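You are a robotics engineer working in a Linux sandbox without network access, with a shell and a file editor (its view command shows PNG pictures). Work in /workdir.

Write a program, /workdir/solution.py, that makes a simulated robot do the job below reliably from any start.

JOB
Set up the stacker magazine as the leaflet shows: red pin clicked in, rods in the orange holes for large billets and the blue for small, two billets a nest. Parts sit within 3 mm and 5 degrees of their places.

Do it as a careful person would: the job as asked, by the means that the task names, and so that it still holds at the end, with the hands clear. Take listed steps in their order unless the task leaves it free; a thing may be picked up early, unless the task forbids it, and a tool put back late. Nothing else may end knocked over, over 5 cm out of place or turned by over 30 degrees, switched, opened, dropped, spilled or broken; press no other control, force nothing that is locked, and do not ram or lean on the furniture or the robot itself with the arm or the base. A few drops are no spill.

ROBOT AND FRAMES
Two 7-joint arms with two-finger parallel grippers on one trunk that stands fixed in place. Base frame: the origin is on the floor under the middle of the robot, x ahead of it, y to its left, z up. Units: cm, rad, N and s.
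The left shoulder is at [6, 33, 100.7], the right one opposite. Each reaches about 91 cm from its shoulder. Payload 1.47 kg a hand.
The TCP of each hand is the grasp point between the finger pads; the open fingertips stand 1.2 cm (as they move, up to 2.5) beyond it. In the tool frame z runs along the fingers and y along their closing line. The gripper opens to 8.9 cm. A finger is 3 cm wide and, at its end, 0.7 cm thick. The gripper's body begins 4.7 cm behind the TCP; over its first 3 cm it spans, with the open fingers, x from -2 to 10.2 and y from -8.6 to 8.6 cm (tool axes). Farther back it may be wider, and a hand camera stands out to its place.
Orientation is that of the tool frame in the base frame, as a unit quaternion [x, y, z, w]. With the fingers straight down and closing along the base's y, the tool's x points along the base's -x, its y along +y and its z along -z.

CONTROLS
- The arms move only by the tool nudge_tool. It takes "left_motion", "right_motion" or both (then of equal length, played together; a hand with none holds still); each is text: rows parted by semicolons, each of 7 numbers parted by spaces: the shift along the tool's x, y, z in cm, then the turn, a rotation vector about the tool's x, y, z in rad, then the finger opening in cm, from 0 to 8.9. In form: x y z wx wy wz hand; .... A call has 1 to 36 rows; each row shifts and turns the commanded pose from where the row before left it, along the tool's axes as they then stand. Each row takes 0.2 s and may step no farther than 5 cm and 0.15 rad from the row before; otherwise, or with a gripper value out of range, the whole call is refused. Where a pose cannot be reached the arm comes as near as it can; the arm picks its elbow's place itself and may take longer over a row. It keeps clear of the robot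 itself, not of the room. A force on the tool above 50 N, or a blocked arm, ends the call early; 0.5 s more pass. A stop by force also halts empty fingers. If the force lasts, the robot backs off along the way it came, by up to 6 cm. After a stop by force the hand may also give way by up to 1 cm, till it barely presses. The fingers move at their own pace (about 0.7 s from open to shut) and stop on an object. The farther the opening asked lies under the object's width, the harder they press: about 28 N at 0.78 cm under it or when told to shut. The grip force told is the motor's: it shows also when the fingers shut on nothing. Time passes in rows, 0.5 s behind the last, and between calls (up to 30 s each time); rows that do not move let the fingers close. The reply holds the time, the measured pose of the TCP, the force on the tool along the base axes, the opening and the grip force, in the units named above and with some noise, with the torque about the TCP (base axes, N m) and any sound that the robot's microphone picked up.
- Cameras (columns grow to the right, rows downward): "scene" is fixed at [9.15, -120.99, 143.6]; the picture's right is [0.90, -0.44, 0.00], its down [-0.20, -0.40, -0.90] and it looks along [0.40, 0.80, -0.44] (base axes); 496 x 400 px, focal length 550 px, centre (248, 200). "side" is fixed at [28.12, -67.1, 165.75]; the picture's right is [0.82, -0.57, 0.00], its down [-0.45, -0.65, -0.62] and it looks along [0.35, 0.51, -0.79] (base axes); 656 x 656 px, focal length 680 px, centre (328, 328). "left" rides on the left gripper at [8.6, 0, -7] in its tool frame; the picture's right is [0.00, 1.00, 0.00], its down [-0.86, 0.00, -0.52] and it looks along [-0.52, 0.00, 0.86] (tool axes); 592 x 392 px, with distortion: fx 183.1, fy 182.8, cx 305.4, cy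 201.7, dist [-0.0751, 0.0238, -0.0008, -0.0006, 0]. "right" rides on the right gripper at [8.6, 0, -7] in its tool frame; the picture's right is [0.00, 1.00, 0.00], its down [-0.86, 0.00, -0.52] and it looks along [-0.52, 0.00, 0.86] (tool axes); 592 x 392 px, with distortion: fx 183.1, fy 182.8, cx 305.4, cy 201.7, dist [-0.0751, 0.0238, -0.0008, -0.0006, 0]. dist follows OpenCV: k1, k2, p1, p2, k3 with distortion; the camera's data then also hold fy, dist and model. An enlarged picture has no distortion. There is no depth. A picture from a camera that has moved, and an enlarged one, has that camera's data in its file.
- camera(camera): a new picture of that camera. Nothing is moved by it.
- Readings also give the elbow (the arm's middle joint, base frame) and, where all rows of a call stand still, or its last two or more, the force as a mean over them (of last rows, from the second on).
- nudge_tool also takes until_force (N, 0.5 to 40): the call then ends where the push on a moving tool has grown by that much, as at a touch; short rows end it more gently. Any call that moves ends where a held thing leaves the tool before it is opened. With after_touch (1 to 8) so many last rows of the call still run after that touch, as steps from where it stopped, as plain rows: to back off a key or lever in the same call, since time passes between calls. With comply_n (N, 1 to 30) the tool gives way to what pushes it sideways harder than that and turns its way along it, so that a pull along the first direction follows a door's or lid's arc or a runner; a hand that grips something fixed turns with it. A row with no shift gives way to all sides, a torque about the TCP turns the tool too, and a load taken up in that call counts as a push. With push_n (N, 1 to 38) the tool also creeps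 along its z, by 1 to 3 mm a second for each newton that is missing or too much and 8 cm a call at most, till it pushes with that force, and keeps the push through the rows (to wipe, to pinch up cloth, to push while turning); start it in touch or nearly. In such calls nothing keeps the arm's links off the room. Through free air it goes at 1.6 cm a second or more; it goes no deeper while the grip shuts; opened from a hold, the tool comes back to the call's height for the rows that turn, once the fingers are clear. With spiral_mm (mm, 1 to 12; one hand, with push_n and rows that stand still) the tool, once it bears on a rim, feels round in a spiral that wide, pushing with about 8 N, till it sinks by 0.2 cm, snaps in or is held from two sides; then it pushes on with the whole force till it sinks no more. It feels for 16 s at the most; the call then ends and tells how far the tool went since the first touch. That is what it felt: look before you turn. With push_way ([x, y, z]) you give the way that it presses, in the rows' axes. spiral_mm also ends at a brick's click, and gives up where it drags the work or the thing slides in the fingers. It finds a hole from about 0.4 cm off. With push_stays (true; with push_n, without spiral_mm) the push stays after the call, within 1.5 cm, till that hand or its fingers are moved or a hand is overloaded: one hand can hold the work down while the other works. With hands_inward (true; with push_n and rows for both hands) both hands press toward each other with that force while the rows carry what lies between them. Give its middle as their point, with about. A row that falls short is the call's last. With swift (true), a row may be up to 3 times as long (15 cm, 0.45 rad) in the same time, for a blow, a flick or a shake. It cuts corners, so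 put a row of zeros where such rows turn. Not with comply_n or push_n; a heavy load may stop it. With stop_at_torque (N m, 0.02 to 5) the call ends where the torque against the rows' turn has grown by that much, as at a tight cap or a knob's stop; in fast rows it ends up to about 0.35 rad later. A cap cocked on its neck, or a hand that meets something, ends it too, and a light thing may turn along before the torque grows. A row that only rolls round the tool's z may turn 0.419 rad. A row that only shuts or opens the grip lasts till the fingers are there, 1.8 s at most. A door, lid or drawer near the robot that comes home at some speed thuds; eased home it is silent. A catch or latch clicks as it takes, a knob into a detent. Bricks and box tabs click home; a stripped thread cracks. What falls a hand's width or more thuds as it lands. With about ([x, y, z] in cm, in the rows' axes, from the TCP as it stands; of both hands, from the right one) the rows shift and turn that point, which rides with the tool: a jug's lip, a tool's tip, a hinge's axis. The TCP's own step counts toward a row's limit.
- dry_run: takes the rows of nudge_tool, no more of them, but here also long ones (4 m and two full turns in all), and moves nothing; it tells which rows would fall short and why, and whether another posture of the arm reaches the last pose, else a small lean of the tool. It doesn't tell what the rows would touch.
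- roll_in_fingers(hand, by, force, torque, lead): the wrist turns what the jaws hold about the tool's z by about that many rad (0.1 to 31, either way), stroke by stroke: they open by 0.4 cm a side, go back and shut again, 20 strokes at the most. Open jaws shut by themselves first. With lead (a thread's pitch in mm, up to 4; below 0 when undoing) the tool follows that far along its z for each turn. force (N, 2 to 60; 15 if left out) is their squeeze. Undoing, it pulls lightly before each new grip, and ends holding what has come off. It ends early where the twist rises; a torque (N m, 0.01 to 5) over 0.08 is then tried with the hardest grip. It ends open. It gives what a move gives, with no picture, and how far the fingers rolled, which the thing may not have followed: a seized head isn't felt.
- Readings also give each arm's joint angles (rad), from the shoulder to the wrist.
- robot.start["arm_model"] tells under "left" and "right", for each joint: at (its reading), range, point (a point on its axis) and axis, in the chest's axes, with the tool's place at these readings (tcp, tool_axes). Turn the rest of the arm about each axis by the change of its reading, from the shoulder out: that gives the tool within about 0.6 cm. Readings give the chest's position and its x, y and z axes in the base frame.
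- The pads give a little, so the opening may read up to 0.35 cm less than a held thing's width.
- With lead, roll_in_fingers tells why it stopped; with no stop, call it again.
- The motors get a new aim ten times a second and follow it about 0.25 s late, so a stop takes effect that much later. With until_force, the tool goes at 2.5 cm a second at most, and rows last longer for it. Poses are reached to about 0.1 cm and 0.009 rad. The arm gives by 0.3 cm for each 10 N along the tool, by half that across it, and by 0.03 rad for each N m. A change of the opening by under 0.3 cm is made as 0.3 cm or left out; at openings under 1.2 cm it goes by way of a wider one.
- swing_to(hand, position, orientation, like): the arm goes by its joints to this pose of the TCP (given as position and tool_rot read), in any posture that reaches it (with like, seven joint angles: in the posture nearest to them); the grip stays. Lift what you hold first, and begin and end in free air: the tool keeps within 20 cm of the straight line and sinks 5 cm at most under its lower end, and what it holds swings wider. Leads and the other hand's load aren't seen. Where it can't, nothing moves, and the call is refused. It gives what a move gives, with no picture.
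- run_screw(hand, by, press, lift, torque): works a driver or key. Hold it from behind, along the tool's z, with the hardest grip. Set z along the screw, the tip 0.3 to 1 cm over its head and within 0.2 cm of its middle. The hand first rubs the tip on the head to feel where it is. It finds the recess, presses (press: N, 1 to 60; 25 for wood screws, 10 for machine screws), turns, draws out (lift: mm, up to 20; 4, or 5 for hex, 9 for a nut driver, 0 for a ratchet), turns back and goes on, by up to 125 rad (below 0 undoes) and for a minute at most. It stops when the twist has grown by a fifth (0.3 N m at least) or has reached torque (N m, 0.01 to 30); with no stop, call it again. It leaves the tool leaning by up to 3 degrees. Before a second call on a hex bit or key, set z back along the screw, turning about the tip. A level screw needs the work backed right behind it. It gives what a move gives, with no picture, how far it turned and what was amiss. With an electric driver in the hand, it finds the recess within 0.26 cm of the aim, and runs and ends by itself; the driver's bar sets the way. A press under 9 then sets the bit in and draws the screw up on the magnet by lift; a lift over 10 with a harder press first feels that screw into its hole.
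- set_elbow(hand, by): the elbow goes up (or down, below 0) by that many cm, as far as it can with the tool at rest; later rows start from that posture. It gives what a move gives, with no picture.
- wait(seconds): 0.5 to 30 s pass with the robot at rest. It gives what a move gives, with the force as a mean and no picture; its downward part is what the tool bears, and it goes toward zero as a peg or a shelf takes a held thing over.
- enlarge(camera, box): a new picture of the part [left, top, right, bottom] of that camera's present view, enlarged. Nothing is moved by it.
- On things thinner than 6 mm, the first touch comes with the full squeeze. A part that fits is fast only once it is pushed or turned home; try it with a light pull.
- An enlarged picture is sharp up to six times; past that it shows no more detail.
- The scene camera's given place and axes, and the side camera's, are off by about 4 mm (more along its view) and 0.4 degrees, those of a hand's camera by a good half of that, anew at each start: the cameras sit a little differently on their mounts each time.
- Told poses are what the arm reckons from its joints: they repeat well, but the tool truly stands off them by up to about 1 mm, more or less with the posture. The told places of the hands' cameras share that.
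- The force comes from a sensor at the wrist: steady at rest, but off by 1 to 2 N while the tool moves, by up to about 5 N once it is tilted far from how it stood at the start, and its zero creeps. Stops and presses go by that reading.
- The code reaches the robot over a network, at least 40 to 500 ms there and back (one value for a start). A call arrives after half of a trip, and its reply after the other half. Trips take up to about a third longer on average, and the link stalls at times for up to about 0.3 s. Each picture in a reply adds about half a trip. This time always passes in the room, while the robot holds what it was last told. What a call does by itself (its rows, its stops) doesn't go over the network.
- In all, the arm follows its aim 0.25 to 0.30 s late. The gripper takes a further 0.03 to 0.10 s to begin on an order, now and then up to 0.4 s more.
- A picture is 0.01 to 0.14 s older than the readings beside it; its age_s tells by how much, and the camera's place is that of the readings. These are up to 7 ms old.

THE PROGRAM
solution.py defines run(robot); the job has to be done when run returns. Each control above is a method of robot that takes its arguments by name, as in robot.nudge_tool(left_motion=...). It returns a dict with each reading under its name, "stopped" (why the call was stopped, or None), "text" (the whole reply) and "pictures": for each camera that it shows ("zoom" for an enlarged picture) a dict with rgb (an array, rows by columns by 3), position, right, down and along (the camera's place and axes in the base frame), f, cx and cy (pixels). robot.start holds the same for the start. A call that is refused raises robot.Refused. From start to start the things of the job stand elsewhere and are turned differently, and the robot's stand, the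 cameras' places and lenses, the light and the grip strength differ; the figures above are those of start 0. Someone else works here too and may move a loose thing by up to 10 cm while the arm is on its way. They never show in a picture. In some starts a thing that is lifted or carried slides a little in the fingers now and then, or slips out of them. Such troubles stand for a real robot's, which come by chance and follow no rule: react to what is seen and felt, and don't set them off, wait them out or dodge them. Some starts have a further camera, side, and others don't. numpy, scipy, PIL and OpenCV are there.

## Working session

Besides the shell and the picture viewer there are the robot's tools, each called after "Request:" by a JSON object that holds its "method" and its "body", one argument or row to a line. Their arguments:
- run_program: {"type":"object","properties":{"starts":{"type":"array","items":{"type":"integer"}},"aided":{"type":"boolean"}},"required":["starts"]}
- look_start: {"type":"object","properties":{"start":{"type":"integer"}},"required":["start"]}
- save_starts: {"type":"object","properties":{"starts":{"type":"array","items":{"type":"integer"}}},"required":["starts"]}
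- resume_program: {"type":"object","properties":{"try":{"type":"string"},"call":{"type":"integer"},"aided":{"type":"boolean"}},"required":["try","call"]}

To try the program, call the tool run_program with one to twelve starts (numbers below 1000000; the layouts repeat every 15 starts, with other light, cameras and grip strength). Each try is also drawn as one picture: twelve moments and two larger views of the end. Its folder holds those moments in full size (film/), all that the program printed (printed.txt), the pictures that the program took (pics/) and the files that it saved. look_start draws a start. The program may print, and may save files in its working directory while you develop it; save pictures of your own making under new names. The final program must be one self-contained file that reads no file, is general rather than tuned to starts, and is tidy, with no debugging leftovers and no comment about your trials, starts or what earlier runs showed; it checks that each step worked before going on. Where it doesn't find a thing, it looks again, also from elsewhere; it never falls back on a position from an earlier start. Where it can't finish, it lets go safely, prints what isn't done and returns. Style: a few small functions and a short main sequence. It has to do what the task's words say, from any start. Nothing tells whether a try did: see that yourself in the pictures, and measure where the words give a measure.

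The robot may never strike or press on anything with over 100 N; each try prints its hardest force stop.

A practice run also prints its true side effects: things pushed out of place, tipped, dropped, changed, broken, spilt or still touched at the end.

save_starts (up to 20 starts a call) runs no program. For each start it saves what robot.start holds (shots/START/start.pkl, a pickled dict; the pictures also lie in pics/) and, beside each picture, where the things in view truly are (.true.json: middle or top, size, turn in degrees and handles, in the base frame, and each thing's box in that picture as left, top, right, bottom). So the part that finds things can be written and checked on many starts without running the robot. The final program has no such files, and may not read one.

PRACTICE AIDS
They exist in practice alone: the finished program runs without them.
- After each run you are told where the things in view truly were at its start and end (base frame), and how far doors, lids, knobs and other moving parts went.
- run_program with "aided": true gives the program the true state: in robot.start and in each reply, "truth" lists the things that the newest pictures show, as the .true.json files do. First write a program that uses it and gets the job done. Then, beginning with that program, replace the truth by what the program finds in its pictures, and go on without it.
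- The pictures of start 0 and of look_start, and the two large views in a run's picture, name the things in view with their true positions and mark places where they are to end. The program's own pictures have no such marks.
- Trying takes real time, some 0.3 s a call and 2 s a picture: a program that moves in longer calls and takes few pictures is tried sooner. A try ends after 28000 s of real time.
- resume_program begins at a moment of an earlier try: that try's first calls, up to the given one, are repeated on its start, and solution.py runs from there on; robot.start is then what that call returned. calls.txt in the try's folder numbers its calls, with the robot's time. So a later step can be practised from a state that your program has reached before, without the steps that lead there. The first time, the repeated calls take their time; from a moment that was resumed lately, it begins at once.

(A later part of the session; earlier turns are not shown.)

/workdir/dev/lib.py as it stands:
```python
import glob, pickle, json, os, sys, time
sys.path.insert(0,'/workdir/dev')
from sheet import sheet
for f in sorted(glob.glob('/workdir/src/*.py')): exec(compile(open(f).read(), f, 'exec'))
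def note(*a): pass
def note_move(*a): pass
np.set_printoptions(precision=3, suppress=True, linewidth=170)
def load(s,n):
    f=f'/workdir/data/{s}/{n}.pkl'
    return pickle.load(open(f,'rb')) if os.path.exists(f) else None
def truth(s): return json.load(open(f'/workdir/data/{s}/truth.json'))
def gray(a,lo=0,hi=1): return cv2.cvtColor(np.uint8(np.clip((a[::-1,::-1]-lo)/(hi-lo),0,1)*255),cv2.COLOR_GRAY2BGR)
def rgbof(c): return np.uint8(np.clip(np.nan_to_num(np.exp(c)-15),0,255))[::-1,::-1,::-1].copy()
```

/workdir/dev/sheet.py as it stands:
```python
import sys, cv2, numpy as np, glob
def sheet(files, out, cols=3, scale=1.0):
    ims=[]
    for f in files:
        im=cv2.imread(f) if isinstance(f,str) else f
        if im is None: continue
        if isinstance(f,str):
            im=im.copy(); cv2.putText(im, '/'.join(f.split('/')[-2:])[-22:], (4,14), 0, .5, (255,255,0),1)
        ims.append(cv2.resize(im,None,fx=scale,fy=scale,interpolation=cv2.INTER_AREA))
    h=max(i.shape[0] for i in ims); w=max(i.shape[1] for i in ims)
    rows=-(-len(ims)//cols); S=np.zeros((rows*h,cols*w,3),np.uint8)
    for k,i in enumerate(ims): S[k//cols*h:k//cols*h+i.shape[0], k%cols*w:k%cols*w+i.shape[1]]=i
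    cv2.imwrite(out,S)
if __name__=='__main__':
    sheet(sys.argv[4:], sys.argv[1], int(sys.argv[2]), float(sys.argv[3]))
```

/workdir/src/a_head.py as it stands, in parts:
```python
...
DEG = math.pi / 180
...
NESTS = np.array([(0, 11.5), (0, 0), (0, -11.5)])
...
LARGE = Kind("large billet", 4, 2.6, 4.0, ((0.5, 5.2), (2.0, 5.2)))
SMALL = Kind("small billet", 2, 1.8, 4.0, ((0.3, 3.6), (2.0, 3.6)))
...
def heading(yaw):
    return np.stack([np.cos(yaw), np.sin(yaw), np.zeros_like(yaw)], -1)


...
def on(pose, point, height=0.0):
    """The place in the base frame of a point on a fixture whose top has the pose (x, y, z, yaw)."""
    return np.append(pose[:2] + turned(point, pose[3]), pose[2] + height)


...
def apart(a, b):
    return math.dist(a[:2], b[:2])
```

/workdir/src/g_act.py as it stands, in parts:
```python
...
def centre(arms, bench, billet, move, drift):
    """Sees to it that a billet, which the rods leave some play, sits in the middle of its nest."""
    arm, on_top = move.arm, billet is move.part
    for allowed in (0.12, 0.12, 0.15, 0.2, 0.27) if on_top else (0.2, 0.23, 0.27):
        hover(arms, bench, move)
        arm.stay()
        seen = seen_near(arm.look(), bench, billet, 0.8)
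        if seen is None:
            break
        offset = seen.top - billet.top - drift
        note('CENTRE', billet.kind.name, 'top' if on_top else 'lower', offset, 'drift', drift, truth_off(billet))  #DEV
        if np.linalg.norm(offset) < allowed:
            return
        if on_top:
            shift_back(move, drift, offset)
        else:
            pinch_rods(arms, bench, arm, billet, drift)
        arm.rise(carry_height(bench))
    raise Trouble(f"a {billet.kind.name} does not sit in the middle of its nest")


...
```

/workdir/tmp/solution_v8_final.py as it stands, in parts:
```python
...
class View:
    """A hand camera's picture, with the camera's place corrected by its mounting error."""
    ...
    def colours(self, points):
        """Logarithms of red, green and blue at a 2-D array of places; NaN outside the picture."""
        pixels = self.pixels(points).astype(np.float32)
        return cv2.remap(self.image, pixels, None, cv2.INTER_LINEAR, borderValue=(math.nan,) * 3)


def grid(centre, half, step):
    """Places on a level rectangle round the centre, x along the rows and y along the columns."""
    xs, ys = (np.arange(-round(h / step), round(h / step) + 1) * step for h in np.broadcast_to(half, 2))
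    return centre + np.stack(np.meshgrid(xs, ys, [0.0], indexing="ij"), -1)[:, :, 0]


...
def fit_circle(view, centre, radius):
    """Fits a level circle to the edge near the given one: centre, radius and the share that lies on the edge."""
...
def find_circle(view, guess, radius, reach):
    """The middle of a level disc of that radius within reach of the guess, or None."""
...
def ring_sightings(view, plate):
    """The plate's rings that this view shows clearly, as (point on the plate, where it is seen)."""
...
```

```bash
cd /workdir; sed -n 1,120p src/b_vision.py; grep -nE "calibrate|CENTRE|shot" runs/034_start305/log.txt | awk 'NR<32 || /CENTRE/ {print prev; print} {prev=$0}' | awk '!s[$0]++' | cut -c1-200 | head -70
```

```text
# ---------------------------------------------------------------- seeing

class View:
    """A hand camera's picture, with the camera's place corrected by its mounting error."""

    def __init__(self, shot, mount):
        axes = np.column_stack([shot["right"], shot["down"], shot["along"]])
        self.shot, self.image = shot, np.log(shot["rgb"].astype(np.float32) + 15)
        self.origin = shot["position"] + axes @ mount[:3]
        self.axes = axes @ Rotation.from_rotvec(mount[3:]).as_matrix()

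    def pixels(self, points):
        local = (points - self.origin) @ self.axes
        return self.shot["f"] * local[..., :2] / np.maximum(local[..., 2:], 0.1) + (self.shot["cx"], self.shot["cy"])

    def towards(self, points, height):
        """Where the lines of sight to some places pass that height."""
        rays = points - self.origin
        return self.origin + rays * (height - self.origin[2]) / rays[..., 2:]

    def colours(self, points):
        """Logarithms of red, green and blue at a 2-D array of places; NaN outside the picture."""
        pixels = self.pixels(points).astype(np.float32)
        return cv2.remap(self.image, pixels, None, cv2.INTER_LINEAR, borderValue=(math.nan,) * 3)


def grid(centre, half, step):
    """Places on a level rectangle round the centre, x along the rows and y along the columns."""
    xs, ys = (np.arange(-round(h / step), round(h / step) + 1) * step for h in np.broadcast_to(half, 2))
    return centre + np.stack(np.meshgrid(xs, ys, [0.0], indexing="ij"), -1)[:, :, 0]


def shifted(image, cells):
    """The image moved so that each cell holds what lay so many cells from it."""
    move = np.float32([[1, 0, -cells[1]], [0, 1, -cells[0]]])
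    return cv2.warpAffine(image, move, image.shape[1::-1])


def widened(score, cells):
    """A map whose peaks are wider by so many cells, yet still highest in their middles."""
    return cv2.GaussianBlur(cv2.dilate(score, None, iterations=cells), (0, 0), 1)


def peak(score):
    return np.unravel_index(np.argmax(score), score.shape)


def peaks(score, places, least, spacing):
    """The peaks of a map that are so high and so far apart at least, best first, as (score, cell)."""
    found = []
    while score.max() > least:
        found.append((score.max(), peak(score)))
        score = score * (np.linalg.norm(places - places[peak(score)], axis=-1) > spacing)
    return found


def tones(colours):
    """Brightness and two hues, weighted so that edges of hue count as much as edges of shade."""
    return colours @ np.float32([[0.33, 1.5, 1], [0.33, 0, -1], [0.33, -1.5, 0]])


def ring_map(view, places, step):
    """How well a painted ring fits at each place: up to 1 for an orange one, down to -1 for a blue one."""
    warmth = np.nan_to_num(np.exp(view.colours(places)) @ np.float32([1, 0, -1]))
    radius = np.linalg.norm(grid(0, 1.25, step), axis=-1)
    ring, disc = np.exp(-((radius - 0.89) / 0.17) ** 2), (radius < 1.26) / np.sum(radius < 1.26)
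    kernel = disc * (ring - np.sum(ring * disc))
    spread = cv2.filter2D(warmth ** 2, -1, disc) - cv2.filter2D(warmth, -1, disc) ** 2
    return cv2.filter2D(warmth, -1, kernel) / np.sqrt((np.abs(spread) + 50) * np.sum(kernel * ring))


def edge_maps(view, places, step, count=12):
    """For each of some directions, how surely an edge faces that way at each place (0 to 1)."""
    image = cv2.GaussianBlur(tones(view.colours(places)), (0, 0), 0.8)
    gx, gy = np.nan_to_num(np.gradient(image, step, axis=(0, 1)))
    xx, xy, yy = (np.sum(a * b, -1) for a, b in ((gx, gx), (gx, gy), (gy, gy)))
    floor = (0.035 / step) ** 2
    for angle in np.arange(count) * math.pi / count:
        facing = (xx - yy) * math.cos(2 * angle) + 2 * xy * math.sin(2 * angle)
        yield angle, np.maximum(facing / (xx + yy + floor), 0) ** 2


def circle_map(view, places, step, radius):
    """The share of a level circle round each place that runs along an edge."""
    return np.mean([shifted(edges, side * radius / step * heading(angle))
                    for angle, edges in edge_maps(view, places, step) for side in (1, -1)], 0)


def best_pose_of(pattern, places, step):
    """Where a pattern of (point, map) collects the most from its maps: that score and the pose."""
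    pattern = [(point, widened(score, 1)) for point, score in pattern]
    found = []
    for yaw in np.arange(-20, 21, 2) * DEG:
        score = np.mean([shifted(score, turned(point, yaw) / step) for point, score in pattern], 0)
        found.append((score.max(), np.append(places[peak(score)], yaw)))
    return max(found, key=lambda item: item[0])


def fit_circle(view, centre, radius):
    """Fits a level circle to the edge near the given one: centre, radius and the share that lies on the edge."""
    ways = heading(np.arange(60) * 6 * DEG)
    terms = np.column_stack([ways[:, :2], np.ones(len(ways))])
    for reach in (0.3, 0.2):
        offsets = np.arange(-reach, reach, 0.01)
        profile = tones(view.colours(centre + (radius + offsets)[:, None] * ways[:, None]))
        slope = np.gradient(cv2.GaussianBlur(profile, (0, 0), 2.5, sigmaY=0.7), 0.01, axis=1)
        strength = np.nan_to_num(np.linalg.norm(slope, axis=-1))
        edge, clear = offsets[strength.argmax(1)], strength.max(1) > 0.3
        fit = least_squares(lambda p: (terms @ p - edge) * clear, np.zeros(3), loss="cauchy", f_scale=0.03)
        centre, radius = centre + (*fit.x[:2], 0), radius + fit.x[2]
    return centre, radius, np.mean(clear & (np.abs(fit.fun) < 0.07))


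def find_circle(view, guess, radius, reach):
    """The middle of a level disc of that radius within reach of the guess, or None."""
    step = 0.03 + radius / 40
    places = grid(guess, reach + radius + 0.2, step)
    score = circle_map(view, places, step, radius) * (np.linalg.norm(places - guess, axis=-1) <= reach)
    centre, seen_radius, share = fit_circle(view, places[peak(score)], radius)

4:      #4 shot left
8:      #8 shot right
12:      #11 shot right
15:      #14 shot right
18:      #17 shot right
19:calibrate [-0.13 -0.14  0.25 -0.01  0.01  0.   71.96 -3.54 77.22 -0.  ] [24, 16, 24, 17] 0.2
20:calibrate [-0.11 -0.17  0.24 -0.01  0.01  0.   71.96 -3.54 77.22 -0.  ] [24, 16, 24, 17] 0.2
25:      #22 shot left
28:      #25 shot left
31:      #28 shot left
32:calibrate [ 0.05 -0.03  0.   -0.   -0.    0.   71.94 -3.5  77.1  -0.  ] [24, 17, 24, 15] 0.19
33:calibrate [ 0.05 -0.02 -0.   -0.   -0.    0.   71.94 -3.5  77.1  -0.  ] [24, 17, 24, 16] 0.19
36:      #31 shot left
38:      #33 shot left
42:      #37 shot right
44:      #39 shot right
51:      #41 shot right
53:      #43 shot right
56:      #46 shot left
58:      #48 shot left
71:      #53 shot right
77:      #59 shot right
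83:      #65 shot right
88:      #70 shot left
92:      #72 shot left
109:      #86 shot left
113:      #88 shot left
123:      #97 shot left
153:      #122 shot left
157:      #124 shot left
164:      #130 shot left
518:      #394 shot right
520:CENTRE large billet lower [-0.14 -0.05  0.  ] drift [ 0.03 -0.06  0.  ] ('truth', [71.9, 7.9, 79.2])
532:      #405 shot right
534:CENTRE large billet lower [-0.15  0.04  0.  ] drift [ 0.03 -0.06  0.  ] ('truth', [71.8, 7.9, 79.2])
540:      #411 shot right
542:CENTRE small billet lower [-0.   -0.11  0.  ] drift [ 0.   -0.04  0.  ] 
558:      #426 shot right
560:CENTRE small billet lower [-0.03 -0.12  0.  ] drift [ 0.   -0.04  0.  ] 
566:      #432 shot right
568:CENTRE large billet lower [-0.07 -0.06  0.  ] drift [ 0.   -0.06  0.  ] ('truth', [71.8, -15.2, 79.2])
580:      #443 shot right
582:CENTRE large billet lower [-0.07  0.05  0.  ] drift [ 0.   -0.06  0.  ] ('truth', [71.8, -15.1, 79.2])
656:      #496 shot right
658:CENTRE large billet top [-0.13  0.16  0.  ] drift [ 0.03 -0.06  0.  ] ('truth', [71.8, 8.0, 83.2])
666:      #504 shot right
668:CENTRE large billet top [-0.    0.01  0.  ] drift [ 0.03 -0.06  0.  ] ('truth', [71.9, 7.9, 83.2])
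674:      #510 shot right
676:CENTRE small billet top [0.11 0.36 0.  ] drift [ 0.   -0.04  0.  ] ('truth', [72.0, -3.2, 83.2])
684:      #518 shot right
686:CENTRE small billet top [-0.07 -0.05  0.  ] drift [ 0.   -0.04  0.  ] ('truth', [71.8, -3.6, 83.2])
693:      #525 shot right
695:CENTRE large billet top [0.01 0.04 0.  ] drift [ 0.   -0.06  0.  ] 
```

```bash
cd /workdir; cat > dev/t61.py <<'E'
from lib import *
run='runs/034_start305/'
plate=pickle.load(open(run+'bench.pkl','rb'))['plate']; print(plate)
ims=[]
for n,nest,kind,h in ((65,2,LARGE,0),(443,2,LARGE,4),(525,2,LARGE,8),(59,1,SMALL,0),(426,1,SMALL,4),(518,1,SMALL,8)):
    s=pickle.load(open(run+'s%03d.pkl'%n,'rb')); v=View(s,s['mount'])
    c=on(plate,NESTS[nest],h); step=0.02; P=grid(c,5,step); im=rgbof(v.colours(P))
    im=np.uint8(255*(im/255.)**0.7)
    def px(p): return (int(round((250-(p[1]-c[1])/step)*16)),int(round((250-(p[0]-c[0])/step)*16)))
    print(n,'cam',v.origin-c,'tcp',s['tcp'])
    if h:
        f=find_circle(v,c,kind.radius,0.8); cen,r,sh=fit_circle(v,f,kind.radius); print(' off',f-c,r,sh)
        for a in np.arange(36)*10*DEG: cv2.circle(im,px(f+r*heading(a)),16,(0,255,0),-1,shift=4)
    else:
        for p,at in ring_sightings(v,plate):
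            if apart(at,c)<5:
                print('  ',np.round(p,1),(at-on(plate,p))[:2])
                for a in np.arange(12)*30*DEG: cv2.circle(im,px(at+0.89*heading(a)),16,(0,255,0),-1,shift=4)
    ims.append(im)
cv2.imwrite('tmp/o.png',np.vstack([np.hstack(ims[:3]),np.hstack(ims[3:])]))
E
python dev/t61.py
```

```text
[71.951 -3.521 77.162 -0.001]
65 cam [ 2.393  2.598 23.942] tcp [ 71.57 -15.37  90.95]
   [  3.3 -11.5] [ 0.   -0.06]
   [ 0.  -8.2] [ 0.   -0.06]
   [  0.  -14.8] [ 0.   -0.06]
   [ -3.3 -11.5] [ 0.   -0.06]
   [ 1.8 -9.7] [ 0.03 -0.03]
   [  1.8 -13.3] [ 0.03 -0.06]
   [-1.8 -9.7] [ 0.   -0.03]
   [ -1.8 -13.3] [ 0.   -0.06]
443 cam [ 2.473  2.519 19.912] tcp [ 71.58 -15.41  90.93]
 off [-0.066 -0.005  0.   ] 2.611909170987809 0.9166666666666666
525 cam [ 2.453  2.507 15.901] tcp [ 71.57 -15.46  90.96]
 off [ 0.014 -0.024  0.   ] 2.5908887923040242 0.9666666666666667
59 cam [-0.5    0.042 24.734] tcp [71.07 -3.6  90.98]
   [3.3 0. ] [ 0.   -0.06]
   [0.  3.3] [ 0.   -0.06]
   [ 0.  -3.3] [ 0.   -0.06]
   [-3.3  0. ] [ 0.   -0.03]
   [1.8 1.8] [ 0.03 -0.03]
   [ 1.8 -1.8] [ 0.   -0.06]
   [-1.8  1.8] [ 0.   -0.03]
   [-1.8 -1.8] [ 0.   -0.03]
426 cam [-0.489  0.121 20.713] tcp [71.09 -3.53 90.96]
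 off [-0.031 -0.161  0.   ] 1.8245930044423422 0.85
518 cam [-0.47   0.043 16.713] tcp [71.1  -3.59 90.95]
 off [-0.068 -0.096  0.   ] 1.821223802274881 0.95
```

View /workdir/tmp/o.png

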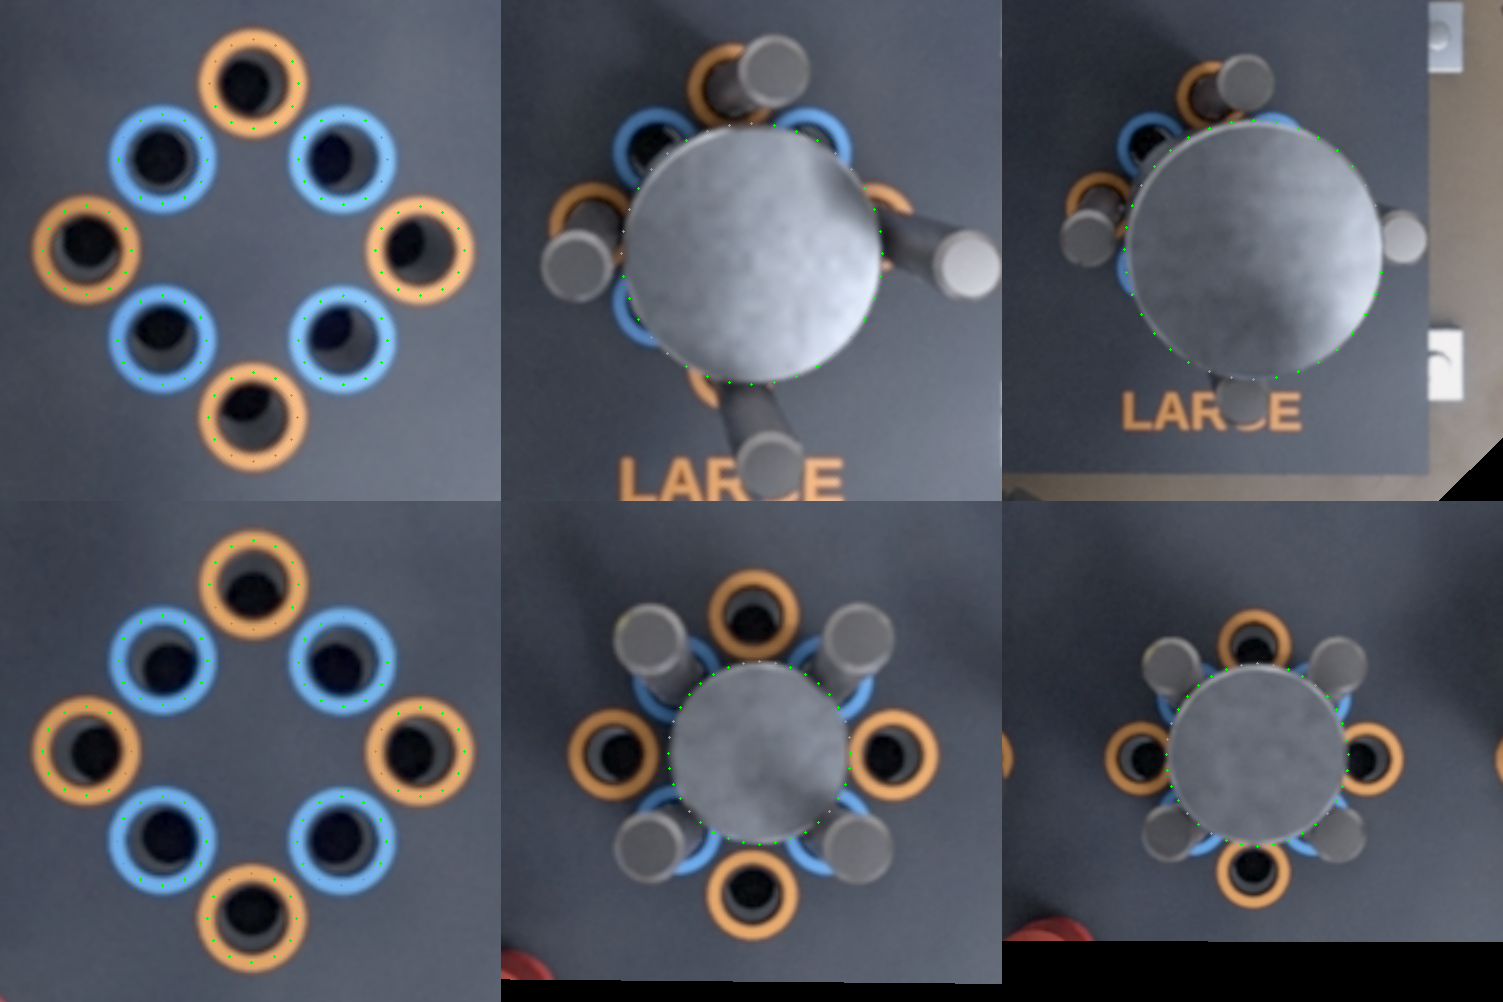

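```bash
cd /workdir; sed -i 's/if on_top else (0.2, 0.23, 0.27)/if on_top else (0.18, 0.27, 0.3)/' src/g_act.py; cp -r src src_v9; python dev/build.py final; cp solution.py tmp/solution_v9_final.py; awk 'length>120' solution.py | wc -l; python -m pyflakes solution.py 2>&1 | head; grep -nE "DEV|note\(|pickle|open\(" solution.py; sed -n '/^def fill/,$p' solution.py
```

```text
1417 lines
0
python3.13: No module named pyflakes
def fill(arms, bench, goals, last):
    """Fills the places in their order, up to the last. Where a step fails, it surveys the bench and tries anew."""
    troubles = Counter()
    for _ in range(5 * len(goals)):
        bench.note_placed(goals)
        empty = [goal for goal in goals if goal not in bench.placed]
        if not empty or goals.index(empty[0]) > goals.index(last):
            return
        try:
            advance(arms, bench, empty[0])
            bench.leeway = 0.0
        except Trouble as trouble:
            print(f"Looking again: {trouble}")
            troubles[empty[0], str(trouble)] += 1
            if max(troubles.values()) > 4:
                break
            survey(arms, bench)
    counts = Counter(goal.kind.name for goal in empty)
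    raise Trouble("still to go in: " + ", ".join(f"{count} x {name}" for name, count in counts.items()))


def sight_nest(arms, bench, goals, billet):
    """Plans how to pinch a top billet in its nest, and views the bare nest from there: that move and the drift."""
    full = copy(bench)
    full.loose, full.placed = [], [goal for goal in goals if goal is not billet]
    moves = []
    for arm, hold in product(arms, holds(full, billet)):
        pose = best_pose(arm, full, hold, billet, orientations(full, hold, billet), hold.loose, 1.25)
        moves.append(Move(pose.cost, arm, hold, billet, pose))
    move = min(moves, key=lambda move: move.cost)
    if move.cost == math.inf:
        raise Trouble(f"a nest for {billet.kind.name}s is out of reach")
    hover(arms, bench, move)
    move.arm.stay()
    return move, plate_drift(move.arm.look(), bench.plate, billet.top)


def pinch_rods(arms, bench, arm, billet, drift):
    """Pinches two opposite rods against a billet that is too deep in its nest to be gripped, which centres it."""
    hole, pinches = HOLES[billet.kind][0], []
    span = 2 * (np.linalg.norm(hole) + ROD.radius)
    yaws = bench.plate[3] + math.atan2(hole[1], hole[0]) + np.arange(4) * 90 * DEG
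    for hold in (hold_of(billet, 0, tilt * DEG, -0.5, span + 0.5, 0) for tilt in STANDING_TILTS):
        pose = best_pose(arm, bench, hold, billet, product(yaws, [hold.tilt]), WIDEST, 1.5)
        pinches.append(Move(pose.cost, arm, hold, billet, pose))
    pinch = min(pinches, key=lambda pinch: pinch.cost)
    if pinch.cost == math.inf:
        raise Trouble(f"a {billet.kind.name} cannot be centred in its nest")
    hover(arms, bench, pinch)
    arm.move(at_height(pinch.grip_tcp + drift, arm.tcp[2]), pinch.taking.axes)
    if arm.move(pinch.grip_tcp + drift, pinch.taking.axes, until_force=4):
        arm.grip(span - 0.9)
        arm.grip(WIDEST)


def shift_back(move, drift, offset):
    """Grips a top billet that is off its place, and shifts it there."""
    arm = move.arm
    arm.opening = move.hold.loose
    if arm.move(move.grip_tcp + drift + offset, move.taking.axes, until_force=6):
        arm.grip(move.hold.width - 0.4)
        arm.move(arm.tcp - offset, until_force=10)
        arm.grip(move.hold.loose)


def centre(arms, bench, billet, move, drift):
    """Sees to it that a billet, which the rods leave some play, sits in the middle of its nest."""
    arm, on_top = move.arm, billet is move.part
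    for allowed in (0.12, 0.12, 0.15, 0.2, 0.27) if on_top else (0.18, 0.27, 0.3):
        hover(arms, bench, move)
        arm.stay()
        seen = seen_near(arm.look(), bench, billet, 0.8)
        if seen is None:
            break
        offset = seen.top - billet.top - drift
        if np.linalg.norm(offset) < allowed:
            return
        if on_top:
            shift_back(move, drift, offset)
        else:
            pinch_rods(arms, bench, arm, billet, drift)
        arm.rise(carry_height(bench))
    raise Trouble(f"a {billet.kind.name} does not sit in the middle of its nest")


def places_to_fill(bench, kinds):
    """The places of all parts, in the leaflet's order."""
    plate, nests = bench.plate, list(zip(NESTS, kinds))
    yield Part(PIN, on(plate, RED_HOLE, PIN.length - PIN_SHAFT), UP)
    for nest, kind in nests:
        for hole in HOLES[kind]:
            yield Part(ROD, on(plate, nest + hole, ROD.length - HOLE_DEPTH), UP)
    for layer in (1, 2):
        for nest, kind in nests:
            yield Part(kind, on(plate, nest, layer * kind.length), UP)


@contextmanager
def reported(robot):
    """Prints what isn't done if the steps inside fail, and goes on behind them."""
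    try:
        yield
    except (Trouble, robot.Refused) as trouble:
        print("Not done:", trouble)


def run(robot):
    arms = [Arm(robot, "left"), Arm(robot, "right")]
    with reported(robot):
        bench = find_bench(arms)
        views = survey(arms, bench)
        goals = list(places_to_fill(bench, [label_kind(views, bench, nest) for nest in NESTS]))
        lower, upper = goals[-2 * len(NESTS):-len(NESTS)], goals[-len(NESTS):]
        sights = [sight_nest(arms, bench, goals, billet) for billet in upper]
        for layer in (lower, upper):
            fill(arms, bench, goals, layer[-1])
            for billet, sight in zip(layer, sights):
                with reported(robot):
                    centre(arms, bench, billet, *sight)
    for arm in busy_first(arms):
        with reported(robot):
            arm.park()
```

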